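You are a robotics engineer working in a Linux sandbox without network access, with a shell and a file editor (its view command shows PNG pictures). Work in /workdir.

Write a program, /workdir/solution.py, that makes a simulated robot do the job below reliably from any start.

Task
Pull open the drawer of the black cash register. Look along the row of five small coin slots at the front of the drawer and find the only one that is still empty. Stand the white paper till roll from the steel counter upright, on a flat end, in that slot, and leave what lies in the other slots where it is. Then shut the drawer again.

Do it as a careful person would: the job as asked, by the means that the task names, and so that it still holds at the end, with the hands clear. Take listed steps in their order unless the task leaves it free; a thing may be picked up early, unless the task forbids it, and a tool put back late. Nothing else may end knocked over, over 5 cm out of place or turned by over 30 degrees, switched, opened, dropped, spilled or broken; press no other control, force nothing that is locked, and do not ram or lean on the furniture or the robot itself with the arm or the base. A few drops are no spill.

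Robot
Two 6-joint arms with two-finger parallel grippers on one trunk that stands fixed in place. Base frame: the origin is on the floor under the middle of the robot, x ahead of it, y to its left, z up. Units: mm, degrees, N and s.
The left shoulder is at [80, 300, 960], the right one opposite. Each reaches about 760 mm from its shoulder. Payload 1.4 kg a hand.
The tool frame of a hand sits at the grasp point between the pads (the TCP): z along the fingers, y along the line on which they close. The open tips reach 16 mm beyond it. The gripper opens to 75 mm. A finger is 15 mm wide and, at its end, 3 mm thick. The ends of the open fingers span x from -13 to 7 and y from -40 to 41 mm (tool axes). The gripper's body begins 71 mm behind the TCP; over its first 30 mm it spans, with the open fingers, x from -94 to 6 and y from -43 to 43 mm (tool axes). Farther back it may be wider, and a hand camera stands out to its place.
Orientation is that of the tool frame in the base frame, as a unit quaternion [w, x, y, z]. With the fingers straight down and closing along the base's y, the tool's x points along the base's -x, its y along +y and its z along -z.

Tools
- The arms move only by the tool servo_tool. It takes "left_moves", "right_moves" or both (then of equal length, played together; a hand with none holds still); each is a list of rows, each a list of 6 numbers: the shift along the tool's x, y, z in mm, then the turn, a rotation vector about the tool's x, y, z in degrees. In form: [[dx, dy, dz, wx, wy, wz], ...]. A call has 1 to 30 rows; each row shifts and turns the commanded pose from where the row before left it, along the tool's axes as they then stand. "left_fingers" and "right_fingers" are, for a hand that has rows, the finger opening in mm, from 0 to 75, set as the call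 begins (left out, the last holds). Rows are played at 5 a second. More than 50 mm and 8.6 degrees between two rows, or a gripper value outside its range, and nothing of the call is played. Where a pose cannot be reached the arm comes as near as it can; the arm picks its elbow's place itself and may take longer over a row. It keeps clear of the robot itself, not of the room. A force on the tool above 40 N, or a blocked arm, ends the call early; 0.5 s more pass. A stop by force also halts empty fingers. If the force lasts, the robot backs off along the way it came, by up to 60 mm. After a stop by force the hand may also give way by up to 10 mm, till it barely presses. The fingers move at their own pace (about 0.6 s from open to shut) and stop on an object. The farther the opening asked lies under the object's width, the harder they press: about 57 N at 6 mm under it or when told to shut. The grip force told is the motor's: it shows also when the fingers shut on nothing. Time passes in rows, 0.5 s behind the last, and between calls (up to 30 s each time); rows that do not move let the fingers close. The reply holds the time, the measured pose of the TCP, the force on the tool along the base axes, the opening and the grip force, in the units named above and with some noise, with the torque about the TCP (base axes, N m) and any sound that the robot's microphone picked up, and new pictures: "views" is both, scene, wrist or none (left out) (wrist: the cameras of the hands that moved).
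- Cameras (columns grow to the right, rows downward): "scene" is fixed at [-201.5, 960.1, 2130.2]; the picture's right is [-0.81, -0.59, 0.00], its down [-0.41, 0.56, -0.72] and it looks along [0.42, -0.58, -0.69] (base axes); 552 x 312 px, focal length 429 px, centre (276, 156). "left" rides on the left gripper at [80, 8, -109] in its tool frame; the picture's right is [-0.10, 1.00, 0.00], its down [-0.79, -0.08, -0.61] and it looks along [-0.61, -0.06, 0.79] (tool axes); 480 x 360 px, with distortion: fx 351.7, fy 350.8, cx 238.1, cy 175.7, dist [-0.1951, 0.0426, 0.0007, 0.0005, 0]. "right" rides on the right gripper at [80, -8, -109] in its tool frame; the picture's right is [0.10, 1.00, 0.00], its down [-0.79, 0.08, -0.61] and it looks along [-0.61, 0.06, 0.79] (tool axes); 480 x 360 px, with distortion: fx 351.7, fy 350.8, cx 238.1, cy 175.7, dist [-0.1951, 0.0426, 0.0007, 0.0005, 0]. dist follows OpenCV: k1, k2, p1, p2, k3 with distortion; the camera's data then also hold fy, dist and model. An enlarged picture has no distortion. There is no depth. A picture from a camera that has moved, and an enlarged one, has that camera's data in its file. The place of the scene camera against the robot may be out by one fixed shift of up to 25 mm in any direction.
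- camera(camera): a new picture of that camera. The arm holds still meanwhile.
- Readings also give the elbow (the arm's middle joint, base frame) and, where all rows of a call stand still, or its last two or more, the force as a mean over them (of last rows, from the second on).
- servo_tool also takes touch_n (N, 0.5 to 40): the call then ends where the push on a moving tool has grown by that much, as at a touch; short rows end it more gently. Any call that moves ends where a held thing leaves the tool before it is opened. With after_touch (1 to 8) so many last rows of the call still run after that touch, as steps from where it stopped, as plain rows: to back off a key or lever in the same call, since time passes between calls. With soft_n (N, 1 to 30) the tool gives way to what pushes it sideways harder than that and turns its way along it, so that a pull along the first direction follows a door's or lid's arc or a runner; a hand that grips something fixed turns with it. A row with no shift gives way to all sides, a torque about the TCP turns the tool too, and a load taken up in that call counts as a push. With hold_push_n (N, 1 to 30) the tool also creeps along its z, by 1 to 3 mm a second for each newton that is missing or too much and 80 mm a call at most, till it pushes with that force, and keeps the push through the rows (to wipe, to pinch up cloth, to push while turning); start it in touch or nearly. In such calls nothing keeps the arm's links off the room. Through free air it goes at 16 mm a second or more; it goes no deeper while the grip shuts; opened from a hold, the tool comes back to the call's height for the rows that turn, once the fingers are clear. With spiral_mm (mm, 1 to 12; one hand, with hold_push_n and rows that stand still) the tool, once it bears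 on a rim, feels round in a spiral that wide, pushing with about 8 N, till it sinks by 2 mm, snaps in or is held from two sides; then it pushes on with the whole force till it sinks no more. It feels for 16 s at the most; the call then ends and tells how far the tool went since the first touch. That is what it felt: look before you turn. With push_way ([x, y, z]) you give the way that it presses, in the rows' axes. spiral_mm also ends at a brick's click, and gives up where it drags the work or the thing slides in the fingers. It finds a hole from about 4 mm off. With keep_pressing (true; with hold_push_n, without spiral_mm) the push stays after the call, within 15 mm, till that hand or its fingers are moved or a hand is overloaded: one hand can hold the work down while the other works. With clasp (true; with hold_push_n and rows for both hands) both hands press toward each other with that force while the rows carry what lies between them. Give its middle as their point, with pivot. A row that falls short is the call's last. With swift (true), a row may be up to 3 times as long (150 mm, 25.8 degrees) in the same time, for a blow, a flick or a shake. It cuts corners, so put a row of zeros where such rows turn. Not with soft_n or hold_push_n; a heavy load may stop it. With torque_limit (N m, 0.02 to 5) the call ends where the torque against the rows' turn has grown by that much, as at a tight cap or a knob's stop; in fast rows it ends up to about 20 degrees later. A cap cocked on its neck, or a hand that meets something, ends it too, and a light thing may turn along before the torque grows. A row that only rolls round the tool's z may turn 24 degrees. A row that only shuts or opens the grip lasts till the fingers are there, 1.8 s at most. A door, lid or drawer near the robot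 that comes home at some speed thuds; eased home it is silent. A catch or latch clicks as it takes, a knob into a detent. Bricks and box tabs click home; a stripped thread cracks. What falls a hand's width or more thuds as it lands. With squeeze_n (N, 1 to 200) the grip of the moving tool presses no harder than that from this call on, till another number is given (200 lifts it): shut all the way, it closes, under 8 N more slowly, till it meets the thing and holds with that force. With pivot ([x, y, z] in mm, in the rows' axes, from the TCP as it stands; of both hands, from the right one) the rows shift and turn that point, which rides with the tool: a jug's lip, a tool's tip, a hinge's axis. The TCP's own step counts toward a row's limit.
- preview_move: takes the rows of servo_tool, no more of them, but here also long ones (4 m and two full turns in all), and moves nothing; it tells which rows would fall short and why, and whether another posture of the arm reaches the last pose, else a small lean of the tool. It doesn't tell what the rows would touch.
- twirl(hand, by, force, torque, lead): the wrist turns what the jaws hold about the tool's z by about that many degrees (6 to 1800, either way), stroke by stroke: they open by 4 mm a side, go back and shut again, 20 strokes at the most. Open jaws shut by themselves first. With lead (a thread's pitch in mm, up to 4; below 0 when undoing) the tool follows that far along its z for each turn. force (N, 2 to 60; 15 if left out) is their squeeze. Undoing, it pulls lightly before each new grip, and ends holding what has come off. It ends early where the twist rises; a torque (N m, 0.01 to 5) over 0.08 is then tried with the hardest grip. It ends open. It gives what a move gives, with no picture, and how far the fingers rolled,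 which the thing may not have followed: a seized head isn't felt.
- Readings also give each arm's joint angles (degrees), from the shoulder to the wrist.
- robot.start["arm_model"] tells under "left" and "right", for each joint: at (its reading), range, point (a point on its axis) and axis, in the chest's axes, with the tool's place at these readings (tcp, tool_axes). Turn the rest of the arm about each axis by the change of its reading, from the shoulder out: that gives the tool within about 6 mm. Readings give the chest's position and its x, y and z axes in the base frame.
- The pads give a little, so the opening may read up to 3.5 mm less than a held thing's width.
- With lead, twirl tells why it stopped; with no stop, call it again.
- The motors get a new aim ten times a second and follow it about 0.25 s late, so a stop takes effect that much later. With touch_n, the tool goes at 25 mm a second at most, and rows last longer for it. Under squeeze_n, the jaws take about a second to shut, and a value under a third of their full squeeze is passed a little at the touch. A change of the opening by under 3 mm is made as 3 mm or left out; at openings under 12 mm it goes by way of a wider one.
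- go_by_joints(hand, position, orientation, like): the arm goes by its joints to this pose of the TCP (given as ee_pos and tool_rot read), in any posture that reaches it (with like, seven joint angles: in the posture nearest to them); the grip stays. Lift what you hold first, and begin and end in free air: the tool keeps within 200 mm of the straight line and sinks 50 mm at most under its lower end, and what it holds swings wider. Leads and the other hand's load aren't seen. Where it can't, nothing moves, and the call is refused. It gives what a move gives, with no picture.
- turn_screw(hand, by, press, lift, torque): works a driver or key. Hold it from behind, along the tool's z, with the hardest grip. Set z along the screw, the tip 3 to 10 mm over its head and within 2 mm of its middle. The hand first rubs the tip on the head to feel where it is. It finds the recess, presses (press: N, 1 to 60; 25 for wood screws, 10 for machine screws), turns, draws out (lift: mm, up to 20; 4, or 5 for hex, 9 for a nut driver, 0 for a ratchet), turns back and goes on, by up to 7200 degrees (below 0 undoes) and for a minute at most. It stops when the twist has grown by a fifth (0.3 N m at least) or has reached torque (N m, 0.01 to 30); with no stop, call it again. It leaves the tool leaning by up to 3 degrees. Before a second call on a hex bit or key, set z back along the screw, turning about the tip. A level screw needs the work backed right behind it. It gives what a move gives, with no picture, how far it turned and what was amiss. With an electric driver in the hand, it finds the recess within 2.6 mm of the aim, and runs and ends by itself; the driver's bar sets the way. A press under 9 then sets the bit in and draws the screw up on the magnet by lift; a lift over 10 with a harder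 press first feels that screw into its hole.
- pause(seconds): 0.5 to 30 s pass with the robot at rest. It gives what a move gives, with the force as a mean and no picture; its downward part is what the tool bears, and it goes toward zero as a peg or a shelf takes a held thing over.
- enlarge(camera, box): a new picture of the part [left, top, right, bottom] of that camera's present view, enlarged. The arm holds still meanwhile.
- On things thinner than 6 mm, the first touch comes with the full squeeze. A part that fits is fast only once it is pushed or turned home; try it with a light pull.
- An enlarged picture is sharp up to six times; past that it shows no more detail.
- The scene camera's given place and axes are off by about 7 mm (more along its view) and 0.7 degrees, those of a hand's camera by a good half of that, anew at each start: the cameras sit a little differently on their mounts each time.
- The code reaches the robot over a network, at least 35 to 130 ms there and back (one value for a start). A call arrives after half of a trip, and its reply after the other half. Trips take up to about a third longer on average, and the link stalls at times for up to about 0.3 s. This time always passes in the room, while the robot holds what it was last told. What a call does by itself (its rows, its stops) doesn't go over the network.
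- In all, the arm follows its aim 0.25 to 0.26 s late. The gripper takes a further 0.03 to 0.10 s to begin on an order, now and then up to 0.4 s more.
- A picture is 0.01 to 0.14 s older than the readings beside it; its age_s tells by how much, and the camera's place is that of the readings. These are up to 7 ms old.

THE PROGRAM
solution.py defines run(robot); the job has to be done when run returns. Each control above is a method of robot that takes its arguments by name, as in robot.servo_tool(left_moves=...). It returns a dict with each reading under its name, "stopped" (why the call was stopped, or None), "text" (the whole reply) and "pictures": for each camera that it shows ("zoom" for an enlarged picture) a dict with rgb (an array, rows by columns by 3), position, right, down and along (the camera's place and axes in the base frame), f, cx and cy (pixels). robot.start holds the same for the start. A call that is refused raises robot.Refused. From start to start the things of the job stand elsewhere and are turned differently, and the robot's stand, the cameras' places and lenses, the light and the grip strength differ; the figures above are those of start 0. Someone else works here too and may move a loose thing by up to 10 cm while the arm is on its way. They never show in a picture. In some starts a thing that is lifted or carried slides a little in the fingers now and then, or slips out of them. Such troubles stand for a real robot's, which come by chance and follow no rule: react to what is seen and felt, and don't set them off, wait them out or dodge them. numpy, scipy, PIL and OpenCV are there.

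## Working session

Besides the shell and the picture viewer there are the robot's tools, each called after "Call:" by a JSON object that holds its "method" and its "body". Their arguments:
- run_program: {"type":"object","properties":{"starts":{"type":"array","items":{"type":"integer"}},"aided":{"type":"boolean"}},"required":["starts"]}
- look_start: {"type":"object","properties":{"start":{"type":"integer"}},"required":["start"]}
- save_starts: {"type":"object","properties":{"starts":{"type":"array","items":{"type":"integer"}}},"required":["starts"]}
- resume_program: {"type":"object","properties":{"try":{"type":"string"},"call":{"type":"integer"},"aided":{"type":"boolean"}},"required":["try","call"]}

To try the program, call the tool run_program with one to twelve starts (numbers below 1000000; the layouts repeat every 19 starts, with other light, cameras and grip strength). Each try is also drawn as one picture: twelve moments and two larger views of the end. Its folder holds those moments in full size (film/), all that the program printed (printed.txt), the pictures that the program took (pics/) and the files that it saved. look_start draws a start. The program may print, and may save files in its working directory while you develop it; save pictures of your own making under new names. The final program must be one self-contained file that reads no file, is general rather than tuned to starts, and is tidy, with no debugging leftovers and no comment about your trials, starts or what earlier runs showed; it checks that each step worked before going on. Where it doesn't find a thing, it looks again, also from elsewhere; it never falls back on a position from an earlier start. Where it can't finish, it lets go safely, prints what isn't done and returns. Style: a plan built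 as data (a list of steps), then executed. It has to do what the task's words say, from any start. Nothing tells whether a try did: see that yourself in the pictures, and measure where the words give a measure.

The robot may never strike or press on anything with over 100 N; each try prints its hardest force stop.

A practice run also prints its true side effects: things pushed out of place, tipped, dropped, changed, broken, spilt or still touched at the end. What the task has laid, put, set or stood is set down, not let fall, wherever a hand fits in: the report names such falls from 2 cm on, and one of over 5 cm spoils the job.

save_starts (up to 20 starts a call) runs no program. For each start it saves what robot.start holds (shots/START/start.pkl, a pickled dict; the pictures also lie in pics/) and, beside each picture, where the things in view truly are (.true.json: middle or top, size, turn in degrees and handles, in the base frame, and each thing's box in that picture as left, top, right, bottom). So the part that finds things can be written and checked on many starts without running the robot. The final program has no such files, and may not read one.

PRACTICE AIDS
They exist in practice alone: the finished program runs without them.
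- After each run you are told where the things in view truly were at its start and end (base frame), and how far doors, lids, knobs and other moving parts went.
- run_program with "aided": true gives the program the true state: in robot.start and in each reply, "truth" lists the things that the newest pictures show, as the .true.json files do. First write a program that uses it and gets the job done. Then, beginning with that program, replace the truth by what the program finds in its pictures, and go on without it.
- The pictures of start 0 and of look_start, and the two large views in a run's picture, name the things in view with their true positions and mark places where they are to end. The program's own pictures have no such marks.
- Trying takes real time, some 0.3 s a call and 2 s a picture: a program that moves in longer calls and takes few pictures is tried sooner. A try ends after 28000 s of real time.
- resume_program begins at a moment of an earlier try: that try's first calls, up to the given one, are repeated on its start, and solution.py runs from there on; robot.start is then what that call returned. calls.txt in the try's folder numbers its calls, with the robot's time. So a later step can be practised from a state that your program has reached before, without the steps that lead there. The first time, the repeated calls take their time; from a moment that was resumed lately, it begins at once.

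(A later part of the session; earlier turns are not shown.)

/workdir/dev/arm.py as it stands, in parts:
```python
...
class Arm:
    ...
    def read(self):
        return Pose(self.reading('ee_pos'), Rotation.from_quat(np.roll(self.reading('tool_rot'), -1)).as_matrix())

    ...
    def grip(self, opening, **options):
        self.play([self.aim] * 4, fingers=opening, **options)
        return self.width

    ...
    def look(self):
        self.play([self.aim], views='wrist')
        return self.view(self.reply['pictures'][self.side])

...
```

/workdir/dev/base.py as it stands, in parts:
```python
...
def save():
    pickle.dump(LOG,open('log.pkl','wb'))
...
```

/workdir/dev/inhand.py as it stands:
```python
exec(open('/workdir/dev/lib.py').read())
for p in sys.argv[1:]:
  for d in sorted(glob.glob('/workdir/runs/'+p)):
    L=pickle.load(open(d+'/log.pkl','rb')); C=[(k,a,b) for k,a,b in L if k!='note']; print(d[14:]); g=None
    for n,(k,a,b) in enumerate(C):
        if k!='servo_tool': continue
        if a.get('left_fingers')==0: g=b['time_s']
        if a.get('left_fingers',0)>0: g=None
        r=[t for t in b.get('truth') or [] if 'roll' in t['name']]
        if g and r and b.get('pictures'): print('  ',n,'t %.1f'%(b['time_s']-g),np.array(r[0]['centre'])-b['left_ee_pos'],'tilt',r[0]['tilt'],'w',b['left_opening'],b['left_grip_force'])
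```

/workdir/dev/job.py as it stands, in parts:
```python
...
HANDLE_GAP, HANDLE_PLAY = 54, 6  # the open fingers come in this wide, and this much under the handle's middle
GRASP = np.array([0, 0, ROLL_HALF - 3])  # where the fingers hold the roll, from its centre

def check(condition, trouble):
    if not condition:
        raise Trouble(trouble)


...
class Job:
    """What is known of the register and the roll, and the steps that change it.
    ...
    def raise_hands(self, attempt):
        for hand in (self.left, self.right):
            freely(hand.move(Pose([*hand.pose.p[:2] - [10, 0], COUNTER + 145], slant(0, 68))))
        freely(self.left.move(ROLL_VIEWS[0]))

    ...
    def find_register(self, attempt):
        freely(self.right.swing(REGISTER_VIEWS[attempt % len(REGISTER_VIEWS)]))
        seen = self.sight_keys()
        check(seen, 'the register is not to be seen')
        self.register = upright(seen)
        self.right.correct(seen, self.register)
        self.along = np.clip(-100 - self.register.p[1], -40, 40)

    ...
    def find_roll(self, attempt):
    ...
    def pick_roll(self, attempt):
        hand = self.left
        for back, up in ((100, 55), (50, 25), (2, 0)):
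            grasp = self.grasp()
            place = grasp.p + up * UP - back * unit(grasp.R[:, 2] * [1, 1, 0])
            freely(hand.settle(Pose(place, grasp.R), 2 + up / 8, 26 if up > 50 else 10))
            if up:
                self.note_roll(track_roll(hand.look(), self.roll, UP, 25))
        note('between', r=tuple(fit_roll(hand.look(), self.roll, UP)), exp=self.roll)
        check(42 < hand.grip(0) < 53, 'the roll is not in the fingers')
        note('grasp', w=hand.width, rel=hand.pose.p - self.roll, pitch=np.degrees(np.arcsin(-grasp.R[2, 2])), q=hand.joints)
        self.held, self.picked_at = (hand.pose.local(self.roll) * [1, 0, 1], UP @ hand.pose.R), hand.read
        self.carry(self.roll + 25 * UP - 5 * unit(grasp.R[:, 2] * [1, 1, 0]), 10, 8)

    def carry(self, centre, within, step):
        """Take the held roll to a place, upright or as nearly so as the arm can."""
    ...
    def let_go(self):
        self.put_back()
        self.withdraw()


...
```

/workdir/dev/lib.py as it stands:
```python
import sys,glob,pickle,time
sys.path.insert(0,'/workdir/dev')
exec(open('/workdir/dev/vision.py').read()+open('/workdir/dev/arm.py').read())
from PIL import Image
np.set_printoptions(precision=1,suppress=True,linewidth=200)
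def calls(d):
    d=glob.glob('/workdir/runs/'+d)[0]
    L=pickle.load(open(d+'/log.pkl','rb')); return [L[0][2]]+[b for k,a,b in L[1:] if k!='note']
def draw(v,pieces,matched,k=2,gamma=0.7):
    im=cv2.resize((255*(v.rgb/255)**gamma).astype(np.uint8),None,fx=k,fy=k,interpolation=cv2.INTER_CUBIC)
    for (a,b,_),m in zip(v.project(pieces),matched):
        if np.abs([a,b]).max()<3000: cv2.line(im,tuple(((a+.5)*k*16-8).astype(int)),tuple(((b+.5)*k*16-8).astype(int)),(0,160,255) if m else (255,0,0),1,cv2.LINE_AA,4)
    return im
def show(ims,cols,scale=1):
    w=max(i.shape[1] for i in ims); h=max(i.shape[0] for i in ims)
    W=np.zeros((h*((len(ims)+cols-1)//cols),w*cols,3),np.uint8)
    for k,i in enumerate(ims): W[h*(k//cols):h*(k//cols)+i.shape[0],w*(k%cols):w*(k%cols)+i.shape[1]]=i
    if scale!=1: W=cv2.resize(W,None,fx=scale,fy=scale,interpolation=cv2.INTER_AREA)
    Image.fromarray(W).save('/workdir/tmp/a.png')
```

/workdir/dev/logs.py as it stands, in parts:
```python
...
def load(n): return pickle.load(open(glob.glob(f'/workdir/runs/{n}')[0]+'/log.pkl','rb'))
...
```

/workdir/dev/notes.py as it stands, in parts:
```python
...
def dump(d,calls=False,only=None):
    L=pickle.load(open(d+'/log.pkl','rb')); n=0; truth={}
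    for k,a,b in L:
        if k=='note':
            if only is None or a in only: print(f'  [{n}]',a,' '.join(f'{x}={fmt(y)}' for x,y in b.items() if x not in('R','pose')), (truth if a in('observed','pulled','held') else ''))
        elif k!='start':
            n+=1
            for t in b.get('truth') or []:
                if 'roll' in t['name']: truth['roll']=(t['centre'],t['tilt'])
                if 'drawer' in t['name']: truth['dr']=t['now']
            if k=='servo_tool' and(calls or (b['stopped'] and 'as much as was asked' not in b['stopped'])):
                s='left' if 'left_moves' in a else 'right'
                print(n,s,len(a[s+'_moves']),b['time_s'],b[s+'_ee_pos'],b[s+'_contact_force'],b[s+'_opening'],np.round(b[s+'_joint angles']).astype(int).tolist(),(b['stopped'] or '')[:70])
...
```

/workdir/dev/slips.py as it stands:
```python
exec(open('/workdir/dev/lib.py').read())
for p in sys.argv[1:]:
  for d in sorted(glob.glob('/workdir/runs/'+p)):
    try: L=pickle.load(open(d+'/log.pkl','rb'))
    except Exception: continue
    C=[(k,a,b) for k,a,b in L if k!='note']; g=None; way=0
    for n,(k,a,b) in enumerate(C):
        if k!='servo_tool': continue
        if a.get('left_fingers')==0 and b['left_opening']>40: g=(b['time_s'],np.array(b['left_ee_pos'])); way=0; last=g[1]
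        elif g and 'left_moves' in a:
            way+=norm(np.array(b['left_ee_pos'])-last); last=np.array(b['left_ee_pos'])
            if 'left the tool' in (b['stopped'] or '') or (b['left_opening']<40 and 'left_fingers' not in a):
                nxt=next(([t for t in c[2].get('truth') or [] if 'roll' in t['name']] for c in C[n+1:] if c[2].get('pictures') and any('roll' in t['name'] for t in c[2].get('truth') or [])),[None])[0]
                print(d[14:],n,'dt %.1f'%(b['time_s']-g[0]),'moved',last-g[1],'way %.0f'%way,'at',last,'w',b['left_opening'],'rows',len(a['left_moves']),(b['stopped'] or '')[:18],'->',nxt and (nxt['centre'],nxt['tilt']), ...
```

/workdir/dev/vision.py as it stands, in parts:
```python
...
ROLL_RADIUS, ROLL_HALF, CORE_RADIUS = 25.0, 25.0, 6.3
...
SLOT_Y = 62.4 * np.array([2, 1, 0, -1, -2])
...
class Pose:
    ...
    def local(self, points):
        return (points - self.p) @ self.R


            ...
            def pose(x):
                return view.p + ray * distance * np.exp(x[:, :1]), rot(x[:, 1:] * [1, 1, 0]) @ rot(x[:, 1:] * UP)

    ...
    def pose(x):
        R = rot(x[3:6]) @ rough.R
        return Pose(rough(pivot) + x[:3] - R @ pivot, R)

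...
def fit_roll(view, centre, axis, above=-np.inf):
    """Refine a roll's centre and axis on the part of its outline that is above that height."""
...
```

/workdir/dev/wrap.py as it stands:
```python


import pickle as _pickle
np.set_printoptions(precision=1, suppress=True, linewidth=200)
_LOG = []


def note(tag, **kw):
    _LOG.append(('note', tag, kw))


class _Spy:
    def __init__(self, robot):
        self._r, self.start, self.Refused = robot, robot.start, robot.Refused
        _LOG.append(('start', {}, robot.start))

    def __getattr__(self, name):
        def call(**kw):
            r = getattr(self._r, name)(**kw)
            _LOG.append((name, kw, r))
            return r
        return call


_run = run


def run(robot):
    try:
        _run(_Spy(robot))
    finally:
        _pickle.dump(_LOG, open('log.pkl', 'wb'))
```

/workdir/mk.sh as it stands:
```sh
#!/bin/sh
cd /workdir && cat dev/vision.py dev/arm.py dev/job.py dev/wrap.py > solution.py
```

Call:
{"method": "run_program", "body": {"starts": [117,132,103], "aided": true}}

```text
start 117: the program ran to its end; ended at 158 s after 75 calls; force stops 0; side effects: none; picture: runs/023_start117/film.png
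truly, at the start (base frame, mm): cash register cash drawer middle [875.0, -150.0, 936.0], slid to 0.0 (shut 0.0, open 300.0); till roll middle [666.0, 126.0, 925.0], turned -39.0 degrees
truly, at the end (base frame, mm): cash register cash drawer middle [584.0, -150.0, 936.0], slid to 291.2 (shut 0.0, open 300.0); till roll middle [673.0, 122.0, 925.0], turned -37.0 degrees; second cash register coin slot top [501.0, -88.0, 923.0], turned -90.0 degrees; beer token middle [514.0, -25.0, 926.0], turned 0.0 degrees; beer token middle [514.0, -275.0, 926.0], turned 0.0 degrees; beer token middle [514.0, -212.0, 926.0], turned 0.0 degrees; beer token middle [514.0, -150.0, 926.0], turned 0.0 degrees; round tray middle [930.0, 300.0, 912.0], turned 0.0 degrees; cash register one key middle [850.0, -125.0, 1061.0], slid to -0.0 (shut 0.0, open 2.0); cash register five key middle [873.0, -149.0, 1068.0], slid to -0.0 (shut 0.0, open 2.0); cash register cash key middle [827.0, -269.0, 1054.0], slid to -0.0 (shut 0.0, open 2.0)
truly, parts that move: cash register cash drawer slides from 0 (shut) to 300 (open) mm: 0 at the start, 0 to 291.2 on the way, 291.2 at the end; cash register cash key slides from 0 (shut) to 2 (open) mm: -0 at the start, -0 to -0 on the way, -0 at the end; cash register one key slides from 0 (shut) to 2 (open) mm: -0 at the start, -0 to -0 on the way, -0 at the end; cash register five key slides from 0 (shut) to 2 (open) mm: -0 at the start, -0 to -0 on the way, -0 at the end; cash register void key slides from 0 (shut) to 2 (open) mm: -0 at the start, -0 to -0 on the way, -0 at the end
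pick up the roll: the roll or the slot is out of reach
pick up the roll: the roll is not to be seen there
The roll stands in the empty slot and the drawer is shut.

start 132: the program ran to its end; ended at 109 s after 55 calls; force stops 0; side effects: none; picture: runs/023_start132/film.png
truly, at the start (base frame, mm): cash register cash drawer middle [875.0, -100.0, 936.0], slid to 0.0 (shut 0.0, open 300.0); till roll middle [605.0, 196.0, 925.0], turned -151.0 degrees; second cash register coin slot top [792.0, -38.0, 923.0], turned -90.0 degrees
truly, at the end (base frame, mm): cash register cash drawer middle [587.0, -100.0, 936.0], slid to 287.6 (shut 0.0, open 300.0); till roll middle [605.0, 193.0, 925.0], turned -168.0 degrees; second cash register coin slot top [505.0, -38.0, 923.0], turned -90.0 degrees; beer token middle [482.0, 25.0, 926.0], turned 0.0 degrees; beer token middle [482.0, -225.0, 926.0], turned 0.0 degrees; beer token middle [482.0, -162.0, 926.0], turned 0.0 degrees; beer token middle [482.0, -100.0, 926.0], turned 0.0 degrees; cash register cash key middle [827.0, -219.0, 1054.0], slid to -0.0 (shut 0.0, open 2.0); cash register one key middle [850.0, -75.0, 1061.0], slid to -0.0 (shut 0.0, open 2.0); round tray middle [930.0, 350.0, 912.0], turned 0.0 degrees; cash register five key middle [873.0, -99.0, 1068.0], slid to -0.0 (shut 0.0, open 2.0)
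truly, parts that move: cash register cash drawer slides from 0 (shut) to 300 (open) mm: 0 at the start, 0 to 287.6 on the way, 287.6 at the end; cash register cash key slides from 0 (shut) to 2 (open) mm: -0 at the start, -0 to -0 on the way, -0 at the end; cash register one key slides from 0 (shut) to 2 (open) mm: -0 at the start, -0 to -0 on the way, -0 at the end; cash register five key slides from 0 (shut) to 2 (open) mm: -0 at the start, -0 to -0 on the way, -0 at the end; cash register void key slides from 0 (shut) to 2 (open) mm: -0 at the start, -0 to -0 on the way, -0 at the end
The roll stands in the empty slot and the drawer is shut.

start 103: the program ran to its end; ended at 113 s after 55 calls; force stops 0; side effects: none; picture: runs/023_start103/film.png
truly, at the start (base frame, mm): cash register cash drawer middle [875.0, -150.0, 936.0], slid to 0.0 (shut 0.0, open 300.0); till roll middle [572.0, 174.0, 925.0], turned -144.0 degrees
truly, at the end (base frame, mm): cash register cash drawer middle [585.0, -150.0, 936.0], slid to 290.0 (shut 0.0, open 300.0); till roll middle [573.0, 172.0, 925.0], turned -143.0 degrees; second cash register coin slot top [503.0, -88.0, 923.0], turned -90.0 degrees; beer token middle [489.0, -25.0, 926.0], turned 0.0 degrees; beer token middle [489.0, -275.0, 926.0], turned 0.0 degrees; beer token middle [489.0, -212.0, 926.0], turned 0.0 degrees; beer token middle [489.0, -150.0, 926.0], turned 0.0 degrees; cash register cash key middle [827.0, -269.0, 1054.0], slid to -0.0 (shut 0.0, open 2.0); round tray middle [930.0, 300.0, 912.0], turned 0.0 degrees; cash register one key middle [850.0, -125.0, 1061.0], slid to -0.0 (shut 0.0, open 2.0)
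truly, parts that move: cash register cash drawer slides from 0 (shut) to 300 (open) mm: 0 at the start, 0 to 290 on the way, 290 at the end; cash register cash key slides from 0 (shut) to 2 (open) mm: -0 at the start, -0 to -0 on the way, -0 at the end; cash register one key slides from 0 (shut) to 2 (open) mm: -0 at the start, -0 to -0 on the way, -0 at the end; cash register five key slides from 0 (shut) to 2 (open) mm: -0 at the start, -0 to -0 on the way, -0 at the end; cash register void key slides from 0 (shut) to 2 (open) mm: -0 at the start, -0 to -0 on the way, -0 at the end
The roll stands in the empty slot and the drawer is shut.
```

```bash
cd /workdir && ./mk.sh; python3 dev/slips.py '023*'; python3 dev/inhand.py '023*'
```

```text
023_start103
   32 t 2.9 [ -1.5   0.1 -13.6] tilt 2 w 48.6 57.2
   34 t 6.0 [ -0.6   2.5 -13.6] tilt 0 w 48.6 56.9
   36 t 8.9 [ -1.   -0.8 -13.2] tilt 1 w 48.6 56.8
   38 t 11.7 [ -1.9  -1.7 -12.8] tilt 1 w 48.6 57.7
   40 t 14.6 [ -0.9   1.1 -12.6] tilt 1 w 48.6 57.2
   42 t 17.7 [ -0.5   2.7 -13.2] tilt 0 w 48.6 56.6
   44 t 20.8 [ -1.6  -1.6 -13.6] tilt 2 w 48.6 56.9
   46 t 24.1 [ -1.1   3.1 -12.9] tilt 1 w 48.6 57.0
   48 t 26.8 [ -0.7   1.1 -13.4] tilt 1 w 48.6 56.2
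023_start117
   48 t 2.8 [-8.9 -3.   9. ] tilt 1 w 45.7 53.0
   50 t 5.9 [-6.3 -3.9 11.9] tilt 1 w 45.7 53.3
   52 t 8.9 [-6.8 -3.9 11. ] tilt 3 w 45.7 52.6
   54 t 11.7 [-6. -2. 10.] tilt 7 w 45.7 52.7
   56 t 14.5 [-6.5 -1.6  9.7] tilt 6 w 45.7 52.4
   58 t 17.4 [-7.4 -3.3  7.9] tilt 8 w 45.7 52.2
   60 t 20.4 [-6.5 -4.   8. ] tilt 9 w 45.7 52.1
   62 t 23.6 [-6.2 -3.1  7.8] tilt 8 w 45.7 51.7
   64 t 26.2 [-7.4 -4.7  7.9] tilt 8 w 45.7 52.2
023_start132
   32 t 2.7 [-2.6 -2.1 -2.8] tilt 1 w 48.6 53.3
   34 t 5.7 [-2.7  0.5 -1.8] tilt 0 w 48.6 52.6
   36 t 8.5 [-3.1 -1.4 -1.9] tilt 1 w 48.3 50.5
   38 t 11.8 [-3.4 -1.8 -1.2] tilt 1 w 45.4 51.8
   40 t 14.6 [-2.7  0.8 -0.9] tilt 0 w 45.4 52.0
   42 t 17.4 [-3.   0.1 -0.9] tilt 1 w 45.4 51.9
   44 t 20.4 [-3.4 -1.5 -1.6] tilt 1 w 45.4 52.2
   46 t 23.6 [-3.2  0.7 -1.6] tilt 0 w 45.4 52.1
   48 t 26.1 [-3.2  0.8 -1.3] tilt 1 w 45.4 51.9
```

```bash
cd /workdir && cat > dev/overlap.py <<'E'
exec(open('/workdir/dev/lib.py').read())
def rd(r,s): return Pose(r[s+'_ee_pos'],Rotation.from_quat(np.roll(r[s+'_tool_rot'],-1)).as_matrix())
ims=[]
for p in sys.argv[1:]:
  for d in sorted(glob.glob('/workdir/runs/'+p)):
    L=pickle.load(open(d+'/log.pkl','rb'))
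    for i,(k,a,b) in enumerate(L):
        if k=='note' and a=='between':
            g=[x for x in L[i:] if x[0]=='note' and x[1]=='grasp']
            if not g: continue
            g=g[0][2]; hand=g['rel']+b['exp']; c,ax=b['r'][:2]
            q=g['q']; hd=-np.radians(q[0]); f=np.array([np.cos(hd),np.sin(hd),0])
            rest=[x for x in L[i+1:]]; slip=False
            for x in rest:
                if x[0]=='note' and x[1]=='between': break
                if x[0]=='servo_tool' and 'left the tool' in (x[2]['stopped'] or ''): slip=True
            print(d[14:],'pitch %.0f w %.1f'%(g['pitch'],g['w']),'axis ahead %.1f (%.1f) depth %.1f (%.1f) side %.1f'%((c-hand)@f,-g['rel']@f,c[2]+25-hand[2],25-g['rel'][2],np.cross(f,c-hand)[2]),'fit %.2f'%b['r'][2],'SLIP' if slip else '')
            if slip or len(ims)<2: ims.append((255*(np.asarray(L[i-1][2]['pictures']['left']['rgb'])/255)**0.7).astype(np.uint8))
show(ims[:6],3)
E
python3 dev/overlap.py '02[123]*'
```

```text
021_start100 pitch 44 w 48.4 axis ahead 0.1 (0.4) depth 2.0 (1.8) side 2.6 fit 0.97 
021_start101 pitch 44 w 45.5 axis ahead 7.7 (8.3) depth 11.2 (11.0) side 2.7 fit 0.88 
021_start102 pitch 44 w 47.9 axis ahead 3.9 (1.1) depth -0.5 (1.0) side 1.1 fit 0.72 
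021_start103 pitch 38 w 48.6 axis ahead -0.1 (0.4) depth 1.6 (1.1) side 1.6 fit 0.94 SLIP
021_start103 pitch 38 w 48.6 axis ahead 1.7 (1.5) depth 0.2 (0.3) side 0.2 fit 0.91 
021_start104 pitch 44 w 48.5 axis ahead 1.1 (1.2) depth 2.1 (1.8) side -0.1 fit 1.00 
021_start105 pitch 44 w 46.1 axis ahead 1.1 (0.8) depth 4.2 (2.9) side 0.7 fit 1.00 
021_start106 pitch 44 w 45.9 axis ahead 0.0 (0.6) depth 3.5 (3.2) side 1.4 fit 0.97 
021_start107 pitch 44 w 47.5 axis ahead 0.7 (0.3) depth 1.5 (1.5) side -2.4 fit 0.94 
021_start108 pitch 44 w 49.0 axis ahead 1.2 (0.8) depth 2.8 (3.0) side 4.9 fit 0.94 
021_start109 pitch 44 w 49.0 axis ahead 2.4 (2.4) depth 1.8 (0.7) side -0.2 fit 0.75 
021_start110 pitch 44 w 49.0 axis ahead 2.4 (2.6) depth 3.7 (2.8) side -0.1 fit 0.88 
021_start111 pitch 44 w 48.5 axis ahead 1.9 (1.9) depth 1.5 (1.2) side 3.5 fit 0.91 
022_start1003 pitch 44 w 49.0 axis ahead 2.7 (2.2) depth 3.0 (2.1) side -2.6 fit 1.00 
022_start114 pitch 44 w 49.0 axis ahead 2.0 (1.9) depth 2.2 (2.3) side 0.7 fit 1.00 
022_start115 pitch 44 w 49.0 axis ahead 1.4 (1.0) depth 1.3 (1.3) side 2.3 fit 0.59 
022_start116 pitch 44 w 45.5 axis ahead 1.2 (1.4) depth 2.0 (1.5) side 1.0 fit 0.97 
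022_start117 pitch 33 w 46.1 axis ahead 1.3 (2.9) depth 6.6 (4.0) side 1.3 fit 0.53 SLIP
022_start117 pitch 41 w 45.7 axis ahead 1.7 (1.2) depth 5.2 (4.3) side 1.4 fit 0.78 SLIP
022_start118 pitch 44 w 48.0 axis ahead 1.9 (1.5) depth 2.6 (2.0) side 2.6 fit 0.97 
022_start132 pitch 44 w 48.6 axis ahead 1.1 (0.8) depth 2.2 (2.2) side 2.6 fit 0.91 SLIP
022_start132 pitch 44 w 48.6 axis ahead 0.6 (0.4) depth 2.5 (2.2) side -1.6 fit 0.94 
022_start388 pitch 44 w 48.6 axis ahead -1.5 (-1.5) depth 1.5 (0.9) side -1.7 fit 1.00 
023_start103 pitch 44 w 48.6 axis ahead 0.4 (1.2) depth 18.8 (18.2) side 2.1 fit 0.78 
023_start117 pitch 35 w 45.7 axis ahead 3.9 (2.1) depth 20.8 (19.9) side 2.7 fit 0.72 
023_start132 pitch 44 w 48.6 axis ahead 1.9 (2.5) depth 20.7 (19.6) side 3.4 fit 0.75 
```

View /workdir/tmp/a.png

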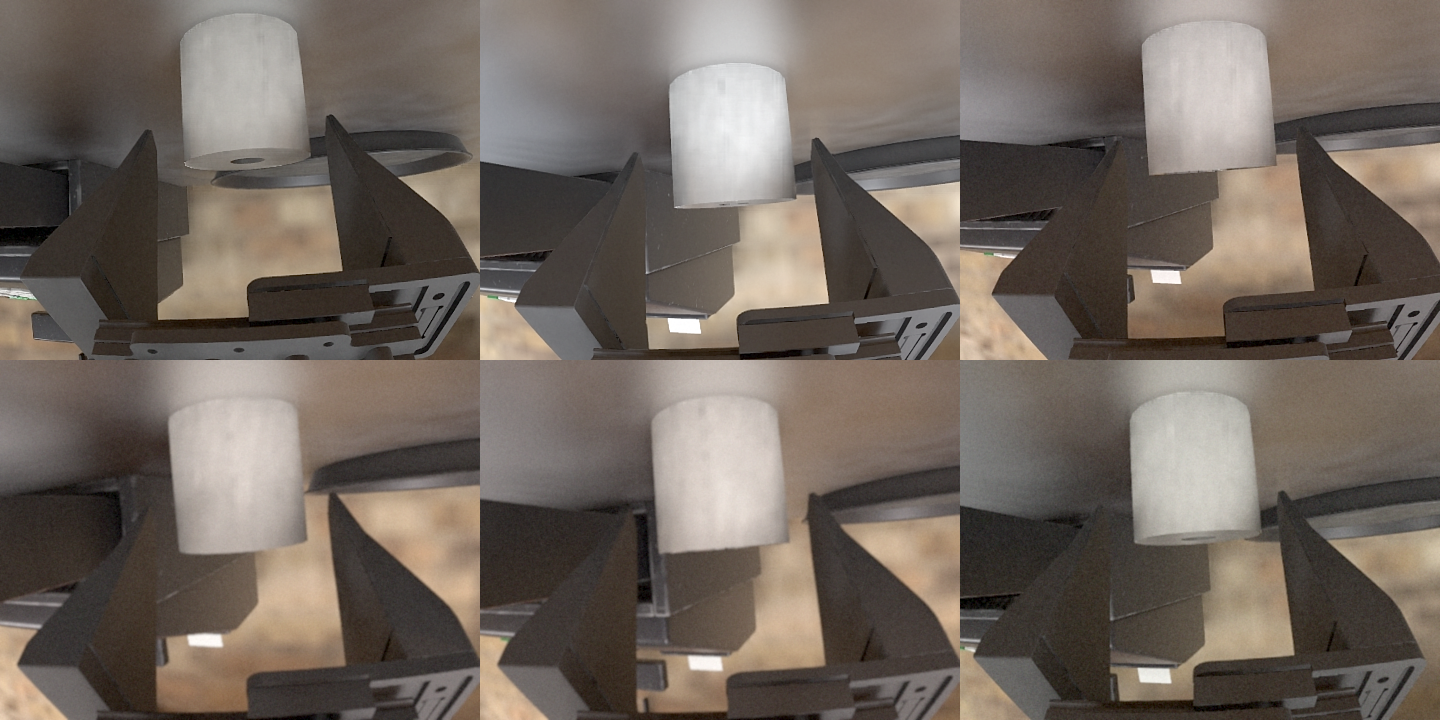

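```bash
cd /workdir && python3 - <<'E'
s=open('dev/job.py').read()
s=s.replace("""        for back, up in ((100, 55), (50, 25), (2, 0)):""","""        for back, up in ((100, 55), (50, 25), (GRASP_SHORT, 0)):""")
s=s.replace("check(42 < hand.grip(0) < 53,","check(42 < hand.grip(0, squeeze_n=SQUEEZE) < 53,")
s=s.replace("GRASP = np.array([0, 0, ROLL_HALF - 3])  # where the fingers hold the roll, from its centre","GRASP = np.array([0, 0, ROLL_HALF - 12])  # where the fingers hold the roll, from its centre\nGRASP_SHORT, SQUEEZE = 6, 200")
open('dev/job.py','w').write(s)
E
cat > dev/diag2.py <<'E'

def run(robot):
    global GRASP, GRASP_SHORT, SQUEEZE
    job = Job(robot); job.raise_hands(0); job.find_register(0); job.slot, job.opening = SLOT_Y[1], 288
    for d, short, squeeze in [(3, 2, 200), (12, 6, 200), (3, 2, 20), (12, 6, 20)] * 4:
        GRASP, GRASP_SHORT, SQUEEZE = np.array([0, 0, 25 - d]), short, squeeze
        try:
            job.find_roll(0)
        except Trouble as t:
            note('trial', cfg=(d, short, squeeze), res=str(t)); break
        try:
            job.pick_roll(0)
            h = job.left
            def inhand():
                s = fit_roll(h.look(), h.pose(job.held[0]), h.pose.R @ job.held[1])
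                return np.r_[h.pose.local(s.centre), np.degrees(np.arctan2(*(s.axis @ h.pose.R)[[2, 0]])), h.width]
            a = inhand()
            for k in range(2):
                job.carry(job.roll + [-50, 90, 30], np.inf, 22)
                job.carry(job.roll + [0, 0, 30], np.inf, 22)
            note('trial', cfg=(d, short, squeeze), res='ok', w=a[4], drift=inhand() - a)
        except Trouble as t:
            note('trial', cfg=(d, short, squeeze), res=str(t))
    job.let_go()
E
cat dev/vision.py dev/arm.py dev/job.py dev/diag2.py dev/wrap.py > solution.py
```

```text
(no output)
```

Call:
{"method": "run_program", "body": {"starts": [117,132,103,104,106,109], "aided": true}}

```text
start 117: the program ran to its end; ended at 559 s after 233 calls; force stops 0; side effects: none; picture: runs/024_start117/film.png
truly, at the start (base frame, mm): cash register cash drawer middle [875.0, -150.0, 936.0], slid to 0.0 (shut 0.0, open 300.0); till roll middle [666.0, 126.0, 925.0], turned -39.0 degrees
truly, at the end (base frame, mm): cash register cash drawer middle [875.0, -150.0, 936.0], slid to 0.0 (shut 0.0, open 300.0); till roll middle [721.0, 106.0, 925.0], turned -37.0 degrees; cash register one key middle [850.0, -125.0, 1061.0], slid to -0.0 (shut 0.0, open 2.0); beer token middle [805.0, -150.0, 926.0], turned 0.0 degrees; cash register cash key middle [827.0, -269.0, 1054.0], slid to -0.0 (shut 0.0, open 2.0); cash register five key middle [873.0, -149.0, 1068.0], slid to -0.0 (shut 0.0, open 2.0); round tray middle [930.0, 300.0, 912.0], turned 0.0 degrees; beer token middle [805.0, -212.0, 926.0], turned 0.0 degrees
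truly, parts that move: cash register cash drawer slides from 0 (shut) to 300 (open) mm: 0 at the start, 0 to 0 on the way, 0 at the end; cash register cash key slides from 0 (shut) to 2 (open) mm: -0 at the start, -0 to -0 on the way, -0 at the end; cash register one key slides from 0 (shut) to 2 (open) mm: -0 at the start, -0 to -0 on the way, -0 at the end; cash register five key slides from 0 (shut) to 2 (open) mm: -0 at the start, -0 to -0 on the way, -0 at the end; cash register void key slides from 0 (shut) to 2 (open) mm: -0 at the start, -0 to -0 on the way, -0 at the end

start 132: the program ran to its end; ended at 853 s after 392 calls; force stops 0; side effects: none; picture: runs/024_start132/film.png
truly, at the start (base frame, mm): cash register cash drawer middle [875.0, -100.0, 936.0], slid to 0.0 (shut 0.0, open 300.0); till roll middle [605.0, 196.0, 925.0], turned -151.0 degrees; second cash register coin slot top [792.0, -38.0, 923.0], turned -90.0 degrees
truly, at the end (base frame, mm): cash register cash drawer middle [875.0, -100.0, 936.0], slid to 0.0 (shut 0.0, open 300.0); till roll middle [614.0, 300.0, 925.0], turned -157.0 degrees; second cash register coin slot top [792.0, -38.0, 923.0], turned -90.0 degrees; round tray middle [930.0, 350.0, 912.0], turned 0.0 degrees; cash register cash key middle [827.0, -219.0, 1054.0], slid to -0.0 (shut 0.0, open 2.0)
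truly, parts that move: cash register cash drawer slides from 0 (shut) to 300 (open) mm: 0 at the start, 0 to 0 on the way, 0 at the end; cash register cash key slides from 0 (shut) to 2 (open) mm: -0 at the start, -0 to -0 on the way, -0 at the end; cash register one key slides from 0 (shut) to 2 (open) mm: -0 at the start, -0 to -0 on the way, -0 at the end; cash register five key slides from 0 (shut) to 2 (open) mm: -0 at the start, -0 to -0 on the way, -0 at the end

start 103: the program ran to its end; ended at 883 s after 407 calls; force stops 1, the hardest at 87 N; side effects: none; picture: runs/024_start103/film.png
truly, at the start (base frame, mm): cash register cash drawer middle [875.0, -150.0, 936.0], slid to 0.0 (shut 0.0, open 300.0); till roll middle [572.0, 174.0, 925.0], turned -144.0 degrees
truly, at the end (base frame, mm): cash register cash drawer middle [875.0, -150.0, 936.0], slid to 0.0 (shut 0.0, open 300.0); till roll middle [595.0, 240.0, 925.0], turned -120.0 degrees; cash register cash key middle [827.0, -269.0, 1054.0], slid to -0.0 (shut 0.0, open 2.0); round tray middle [930.0, 300.0, 912.0], turned 0.0 degrees
truly, parts that move: cash register cash drawer slides from 0 (shut) to 300 (open) mm: 0 at the start, 0 to 0 on the way, 0 at the end; cash register cash key slides from 0 (shut) to 2 (open) mm: -0 at the start, -0 to -0 on the way, -0 at the end; cash register one key slides from 0 (shut) to 2 (open) mm: -0 at the start, -0 to -0 on the way, -0 at the end; cash register five key slides from 0 (shut) to 2 (open) mm: -0 at the start, -0 to -0 on the way, -0 at the end

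start 104: the program ran to its end; ended at 786 s after 359 calls; force stops 0; side effects: none; picture: runs/024_start104/film.png
truly, at the start (base frame, mm): cash register cash drawer middle [875.0, -100.0, 936.0], slid to 0.0 (shut 0.0, open 300.0); till roll middle [616.0, 215.0, 925.0], turned 44.0 degrees
truly, at the end (base frame, mm): cash register cash drawer middle [875.0, -100.0, 936.0], slid to 0.0 (shut 0.0, open 300.0); till roll middle [543.0, 428.0, 925.0], turned 82.0 degrees; cash register cash key middle [827.0, -219.0, 1054.0], slid to -0.0 (shut 0.0, open 2.0)
truly, parts that move: cash register cash drawer slides from 0 (shut) to 300 (open) mm: 0 at the start, 0 to 0 on the way, 0 at the end; cash register cash key slides from 0 (shut) to 2 (open) mm: -0 at the start, -0 to -0 on the way, -0 at the end; cash register one key slides from 0 (shut) to 2 (open) mm: -0 at the start, -0 to -0 on the way, -0 at the end; cash register five key slides from 0 (shut) to 2 (open) mm: -0 at the start, -0 to -0 on the way, -0 at the end

start 106: the program ran to its end; ended at 874 s after 381 calls; force stops 0; side effects: none; picture: runs/024_start106/film.png
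truly, at the start (base frame, mm): cash register cash drawer middle [875.0, -100.0, 936.0], slid to 0.0 (shut 0.0, open 300.0); till roll middle [554.0, 225.0, 925.0], turned -84.0 degrees
truly, at the end (base frame, mm): cash register cash drawer middle [875.0, -100.0, 936.0], slid to 0.0 (shut 0.0, open 300.0); till roll middle [519.0, 385.0, 925.0], turned -57.0 degrees; cash register cash key middle [827.0, -219.0, 1054.0], slid to -0.0 (shut 0.0, open 2.0)
truly, parts that move: cash register cash drawer slides from 0 (shut) to 300 (open) mm: 0 at the start, 0 to 0 on the way, 0 at the end; cash register cash key slides from 0 (shut) to 2 (open) mm: -0 at the start, -0 to -0 on the way, -0 at the end; cash register one key slides from 0 (shut) to 2 (open) mm: -0 at the start, -0 to -0 on the way, -0 at the end

start 109: the program ran to its end; ended at 806 s after 387 calls; force stops 0; side effects: none; picture: runs/024_start109/film.png
truly, at the start (base frame, mm): cash register cash drawer middle [875.0, -100.0, 936.0], slid to 0.0 (shut 0.0, open 300.0); till roll middle [569.0, 320.0, 925.0], turned 4.0 degrees
truly, at the end (base frame, mm): cash register cash drawer middle [875.0, -100.0, 936.0], slid to 0.0 (shut 0.0, open 300.0); till roll middle [598.0, 333.0, 925.0], turned 10.0 degrees; round tray middle [930.0, 350.0, 912.0], turned 0.0 degrees; cash register cash key middle [827.0, -219.0, 1054.0], slid to -0.0 (shut 0.0, open 2.0)
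truly, parts that move: cash register cash drawer slides from 0 (shut) to 300 (open) mm: 0 at the start, 0 to 0 on the way, 0 at the end; cash register cash key slides from 0 (shut) to 2 (open) mm: -0 at the start, -0 to -0 on the way, -0 at the end
```

```bash
cd /workdir && ./mk.sh; cat > dev/trials.py <<'E'
exec(open('/workdir/dev/lib.py').read())
for d in sorted(glob.glob('/workdir/runs/'+sys.argv[1])):
    L=pickle.load(open(d+'/log.pkl','rb')); print(d[14:]); R={}
    for k,a,b in L:
        if k=='note' and a=='trial': R.setdefault(b['cfg'],[]).append("w%.0f(%.0f,%.0f|%.0f)"%(b['w'],*b['drift'][[0,2,3]]) if b['res']=='ok' else '['+b['res'][4:22]+']')
    for c,v in R.items(): print('  ',c,' '.join(v))
E
python3 dev/trials.py '024*'
```

```text
024_start103
   (3, 2, 200) w49(1,-2|0) w46(0,0|-0) w46(0,0|-0) [roll slipped out o]
   (12, 6, 200) w48(2,-2|-1) w46(1,4|-1) w45(-6,0|-16) w46(4,2|-2)
   (3, 2, 20) w46(-0,-0|0) w46(0,-0|0) w46(1,5|-2) w46(2,5|-2)
   (12, 6, 20) w46(-0,1|-1) w46(2,2|2) w46(-0,1|-1) w46(3,2|6)
024_start104
   (3, 2, 200) w48(-0,-0|0) w46(0,-0|-0) [roll slipped out o] [roll slipped out o]
   (12, 6, 200) w49(-0,-0|-0) [roll slipped out o] w46(2,1|6) w46(-0,0|-0)
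   (3, 2, 20) [roll slipped out o] w46(0,-0|6) w46(0,-0|-0) [roll slipped out o]
   (12, 6, 20) w48(-0,-0|0) w46(2,-3|10) [roll slipped out o] w46(2,0|10)
024_start106
   (3, 2, 200) [roll slipped out o] w46(0,-0|-0) [roll slipped out o] w46(1,-3|11)
   (12, 6, 200) w46(-0,0|-0) [roll slipped out o] w46(-0,0|0) w46(-0,-0|-0)
   (3, 2, 20) w46(1,0|2) w46(-1,-1|5) [roll slipped out o] w46(-0,0|-0)
   (12, 6, 20) w46(2,-5|12) w46(0,0|-1) w46(3,1|7) w46(0,0|-0)
024_start109
   (3, 2, 200) w49(0,0|-0) w49(0,0|-0) w49(0,0|-0) w49(-0,0|-0)
   (12, 6, 200) w49(0,-0|1) w49(0,-1|1) w49(0,0|-0) w49(-0,-0|0)
   (3, 2, 20) w49(-0,1|-0) w49(-0,0|0) w49(0,0|-0) w49(0,1|-0)
   (12, 6, 20) w49(0,-0|0) w49(-0,-0|0) w49(0,-0|0) w49(0,0|-0)
024_start117
   (3, 2, 200) w46(0,-0|0) w46(0,-0|0) w45(1,-1|17) [roll or the slot i]
   (12, 6, 200) [roll or the slot i] [roll or the slot i] w46(-0,2|12) [roll or the slot i]
   (3, 2, 20) w46(-0,-0|0) w46(1,2|-0) [roll or the slot i] [roll or the slot i]
   (12, 6, 20) [roll is not to be ] [roll or the slot i] [roll or the slot i] [roll or the slot i]
024_start132
   (3, 2, 200) w49(0,0|0) w45(0,-3|10) w45(0,-0|-0) w45(0,-2|11)
   (12, 6, 200) w46(-0,-0|0) w46(4,4|8) w46(0,0|-0) w45(0,-0|0)
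   (3, 2, 20) [roll slipped out o] [roll slipped out o] w46(1,-2|13) w46(0,-0|-0)
   (12, 6, 20) w46(-0,0|0) w46(0,-0|-0) w46(-0,-0|0) w46(5,3|6)
```

```bash
cd /workdir && python3 dev/notes.py -c -otrial,grasp '024_start103' | grep -B7 -A4 'force on the' | cut -c1-210 | head -40; cat > dev/wy.py <<'E'
exec(open('/workdir/dev/lib.py').read())
def rd(r,s): return Pose(r[s+'_ee_pos'],Rotation.from_quat(np.roll(r[s+'_tool_rot'],-1)).as_matrix())
D=[]
for p in sys.argv[1:]:
  for d in sorted(glob.glob('/workdir/runs/'+p)):
    L=pickle.load(open(d+'/log.pkl','rb')); C=[(k,a,b) for k,a,b in L if k!='note']; g=False; sq=200
    for n,(k,a,b) in enumerate(C):
        if k!='servo_tool': continue
        if 'left_fingers' in a: g=a['left_fingers']==0
        if 'squeeze_n' in a: sq=a['squeeze_n']
        r=[t for t in b.get('truth') or [] if 'roll' in t['name']]
        if g and r and b['left_opening']>40 and 'left_moves' in a:
            y=rd(b,'left').R[:,1]; D.append((r[0]['yaw']-np.degrees(np.arctan2(y[1],y[0])),b['left_opening'],sq,b['left_grip_force'],int(d.split('start')[1]),r[0]['tilt']))
D=np.array(D); np.save('/workdir/tmp/wy.npy',D); print(len(D))
import matplotlib; matplotlib.use('Agg'); import matplotlib.pyplot as plt
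f,ax=plt.subplots(3,1,figsize=(12,8))
ax[0].scatter(D[:,0]%180,D[:,1],c=D[:,3],s=8); ax[1].scatter(D[:,0]%45,D[:,1],c=D[:,3],s=8); ax[2].scatter(D[:,0]%30,D[:,1],c=D[:,3],s=8); plt.savefig('/workdir/tmp/a.png')
E
python3 dev/wy.py '02[1-4]*'
```

```text
243 left 6 526.0 [559.9, 173.7, 1044.8] [0.8, -1.1, -0.4] 45.4 [13, 17, 0, 84, 26, 87, 0] 
244 left 11 528.8 [591.7, 165.0, 972.7] [3.6, -1.9, 0.8] 45.4 [13, 26, 0, 88, 13, 87, 1] 
245 left 10 531.5 [601.4, 164.6, 965.6] [3.0, -1.4, 4.4] 45.4 [13, 26, 0, 92, 5, 88, 1] 
246 left 9 533.9 [600.0, 162.6, 964.6] [2.2, 0.2, 5.6] 45.4 [14, 26, 0, 93, 4, 88, 1] 
247 left 9 536.3 [600.0, 165.0, 963.8] [2.2, -0.4, 7.1] 45.4 [13, 26, 0, 93, 4, 88, 1] 
248 left 9 538.8 [598.8, 164.0, 962.7] [1.7, 0.0, 8.2] 45.4 [13, 26, 0, 93, 5, 87, 1] 
249 left 8 541.0 [597.9, 164.9, 960.9] [1.4, 0.3, 9.8] 45.4 [13, 26, 0, 92, 6, 88, 1] 
250 left 4 542.0 [579.4, 168.7, 925.8] [1.3, -0.5, 0.7] 58.3 [13, 28, 0, 94, 10, 87, 1] stopped in row 2 (left hand): the force on the tool passed its limit a
251 left 7 544.1 [571.3, 170.9, 943.9] [0.4, -1.4, -2.5] 58.3 [13, 26, 0, 91, 16, 87, 1] 
252 left 7 546.1 [527.9, 182.1, 993.1] [4.6, -0.7, 0.5] 74.9 [13, 14, 0, 96, 23, 87, 1] 
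253 left 14 549.6 [327.7, 292.4, 1137.5] [1.3, -1.8, -2.6] 74.9 [2, -10, 0, 78, 81, 86, -19] 
254 left 1 550.4 [327.7, 292.4, 1137.5] [-0.4, -1.2, -2.8] 74.9 [2, -10, 0, 78, 81, 86, -19] 
1255Traceback (most recent call last):
  File "/workdir/dev/wy.py", line 15, in <module>
    import matplotlib; matplotlib.use('Agg'); import matplotlib.pyplot as plt
    ^^^^^^^^^^^^^^^^^
ModuleNotFoundError: No module named 'matplotlib'
```

View /workdir/tmp/a.png

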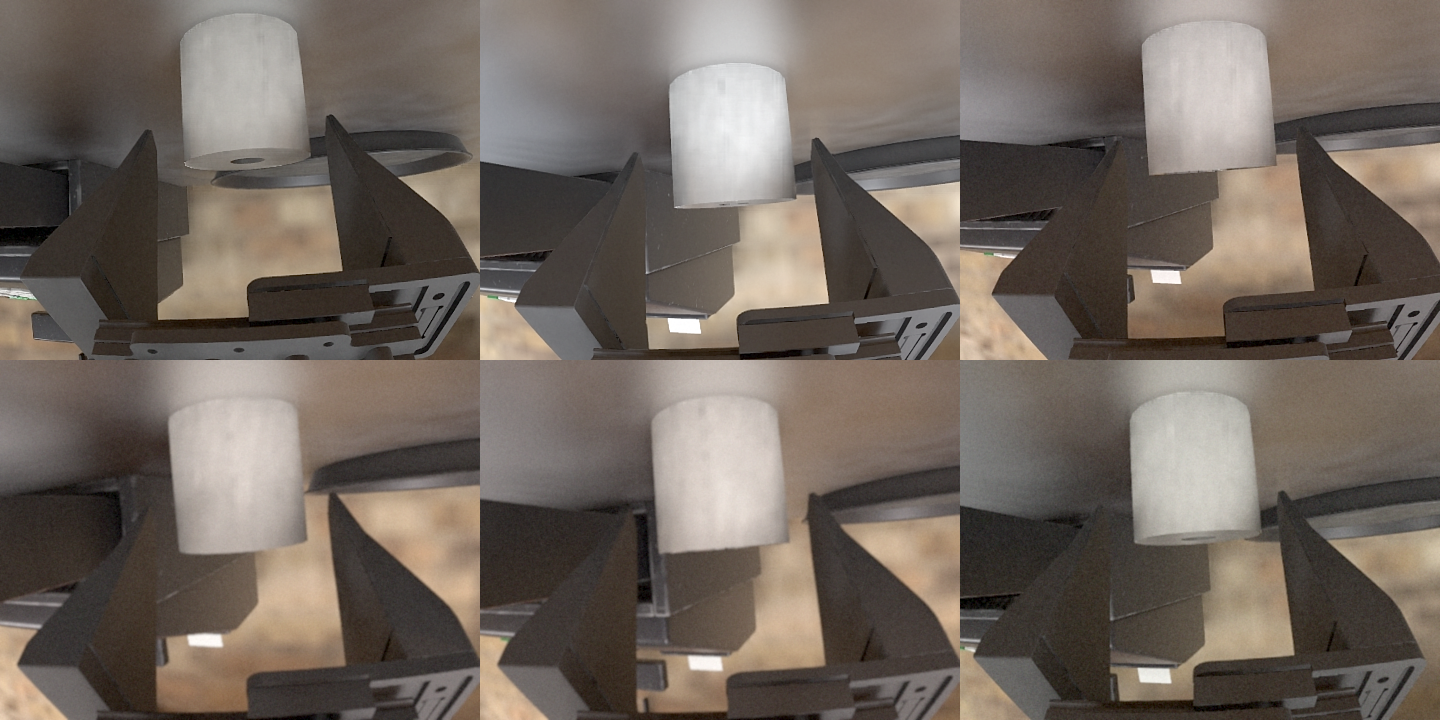

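```bash
cd /workdir && python3 - <<'E'
import numpy as np
D=np.load('tmp/wy.npy')
for per in (360,180,120,90,72,60,51.43,45,40,36,30,25.7,22.5):
    A=np.c_[np.ones(len(D)),np.cos(2*np.pi*D[:,0]/per),np.sin(2*np.pi*D[:,0]/per)]
    r=D[:,1]-A@np.linalg.lstsq(A,D[:,1],rcond=None)[0]; print(per,round(r.std(),2),end='; ')
print()
for lo in range(0,180,5):
    m=(D[:,0]%180>=lo)&(D[:,0]%180<lo+5)
    if m.any(): print(lo,m.sum(),np.percentile(D[m,1],[0,50,100]).round(1),sorted(set(D[m,4].astype(int).tolist())))
E
```

```text
360 1.29; 180 1.27; 120 1.23; 90 1.38; 72 1.28; 60 1.34; 51.43 1.19; 45 0.27; 40 1.4; 36 1.28; 30 1.31; 25.7 1.23; 22.5 0.93; 
15 11 [45.9 45.9 45.9] [106]
20 174 [45.6 45.9 46.2] [105, 106]
25 6 [46.1 46.1 46.1] [105]
45 17 [49. 49. 49.] [108, 114, 115]
50 8 [48.2 48.2 49. ] [114, 115]
65 95 [45.4 45.7 46.1] [101, 117]
70 20 [45.4 45.7 45.7] [117]
75 1 [47.5 47.5 47.5] [117]
80 8 [48. 48. 48.] [118]
90 161 [48.9 49.  49.4] [109, 110, 1003]
95 63 [48.5 48.9 49.3] [109, 111]
110 207 [45.4 45.8 46.1] [132]
120 8 [47.9 47.9 47.9] [102]
125 25 [48.3 48.6 48.6] [132]
130 3 [48.6 48.6 48.6] [132]
135 2 [48.6 48.6 48.6] [103]
140 83 [48.3 48.6 48.6] [100, 103, 104, 388]
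145 31 [47.5 47.5 48.3] [103, 104, 107]
150 29 [45.7 46.1 46.1] [103]
155 303 [44.9 46.1 46.4] [103, 104, 116]
```

```bash
cd /workdir && python3 dev/slips.py '024*' | cut -c5-170; python3 - <<'E'
exec(open('/workdir/dev/lib.py').read())
L=pickle.load(open('runs/024_start104/log.pkl','rb'))
for k,a,b in L:
    if k=='servo_tool' and 'left the tool' in (b['stopped'] or ''): print(b['text'][:900]); break
E
```

```text
start103 321 dt 5.9 moved [-48.4  87.   35.4] way 116 at [571.5 244.1 990.8] w 0.0 rows 8 stopped in row 8 ( -> ([575.0, 242.0, 925.0], 0) []
start104 63 dt 2.4 moved [-4.7  0.6 24.7] way 25 at [621.8 215.1 963.3] w 33.8 rows 7 stopped in row 7 ( -> ([615.0, 213.0, 925.0], 0) []
start104 134 dt 7.7 moved [ 1.2  1.6 41.4] way 222 at [638.6 215.8 972.7] w 0.0 rows 8 stopped in row 8 ( -> ([639.0, 226.0, 925.0], 0) []
start104 205 dt 5.5 moved [-46.6  88.7  33.7] way 115 at [604.6 309.5 974.3] w 0.0 rows 8 stopped in row 7 ( -> ([621.0, 272.0, 925.0], 0) []
start104 270 dt 5.9 moved [-50.6  88.4  30.5] way 125 at [575.7 362.3 962.3] w 28.1 rows 8 stopped in row 8 ( -> ([579.0, 355.0, 925.0], 0) []
start104 289 dt 5.4 moved [-44.7  85.6  33.6] way 122 at [537.7 443.3 973.9] w 0.0 rows 8 stopped in row 7 ( -> ([547.0, 409.0, 925.0], 0) []
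start104 327 dt 4.8 moved [-38.8  69.   32. ] way 101 at [518.1 478.7 972.8] w 34.3 rows 8 stopped in row 5 ( -> ([540.0, 429.0, 925.0], 0) []
start106 17 dt 5.8 moved [-49.6  90.4  33. ] way 121 at [511.7 315.5 971.8] w 0.0 rows 8 stopped in row 8 ( -> ([516.0, 308.0, 925.0], 0) []
start106 136 dt 5.4 moved [-47.9  90.6  33.7] way 121 at [494.9 401.8 963.9] w 0.0 rows 8 stopped in row 8 ( -> ([505.0, 382.0, 925.0], 0) []
start106 204 dt 2.1 moved [-5.9 -3.4 25.4] way 26 at [512.5 384.9 963.5] w 0.0 rows 7 stopped in row 6 ( -> ([510.0, 382.0, 925.0], 0) []
start106 244 dt 3.1 moved [-7.1  0.5 27.7] way 29 at [510.  379.8 966.5] w 18.0 rows 7 stopped in row 7 ( -> ([505.0, 379.0, 925.0], 0) []
start117 146 dt 17.5 moved [-4.3 -1.8 47.4] way 472 at [673.9 125.7 978.4] w 0.0 rows 14 stopped in row 12  -> ([712.0, 107.0, 925.0], 0) []
start132 71 dt 6.3 moved [-47.3  87.4  33.4] way 122 at [561.  286.5 972.3] w 31.0 rows 8 stopped in row 8 ( -> ([568.0, 277.0, 925.0], 0) []
start132 161 dt 2.2 moved [-4.3  0.8 27.6] way 28 at [588.7 281.4 969.3] w 38.4 rows 7 stopped in row 7 ( -> ([587.0, 282.0, 925.0], 0) []
time_s: 141.4
left_ee_pos: [621.8, 215.1, 963.3]
left_tool_rot: [0.372, 0.07, 0.925, -0.027]
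left_contact_force: [-6.8, 1.7, -2.1]
left_ft_torque: [-0.02, -0.09, 0.03]
left_opening: 33.8
left_grip_force: 0.1
left_joint angles: [8.6, 37.7, 0.0, 66.5, 32.0, 90.0, -0.1]
left_elbow: [239.0, 272.8, 1169.0]
right_ee_pos: [478.2, -295.7, 1288.4]
right_tool_rot: [0.021, 0.536, 0.572, 0.621]
right_contact_force: [1.1, -1.1, 3.2]
right_ft_torque: [0.01, 0.04, -0.01]
right_opening: 75.0
right_grip_force: 0.1
right_joint angles: [-23.2, 9.7, 0.0, 66.3, 46.0, 25.4, 101.7]
right_elbow: [119.0, -324.9, 1220.0]
left joints allow a turn about the tool's z of: [120.0, -120.0]
chest position: [0.2, -0.1, 960.1]
chest axes: [[1.0, 0.0, 0.0], [0.0, 1.0, 0.0], [0.0, 0.0, 1.0]]
stopped in row 7 (left hand): the held thing left the tool; the commanded pose is now the measured one
```

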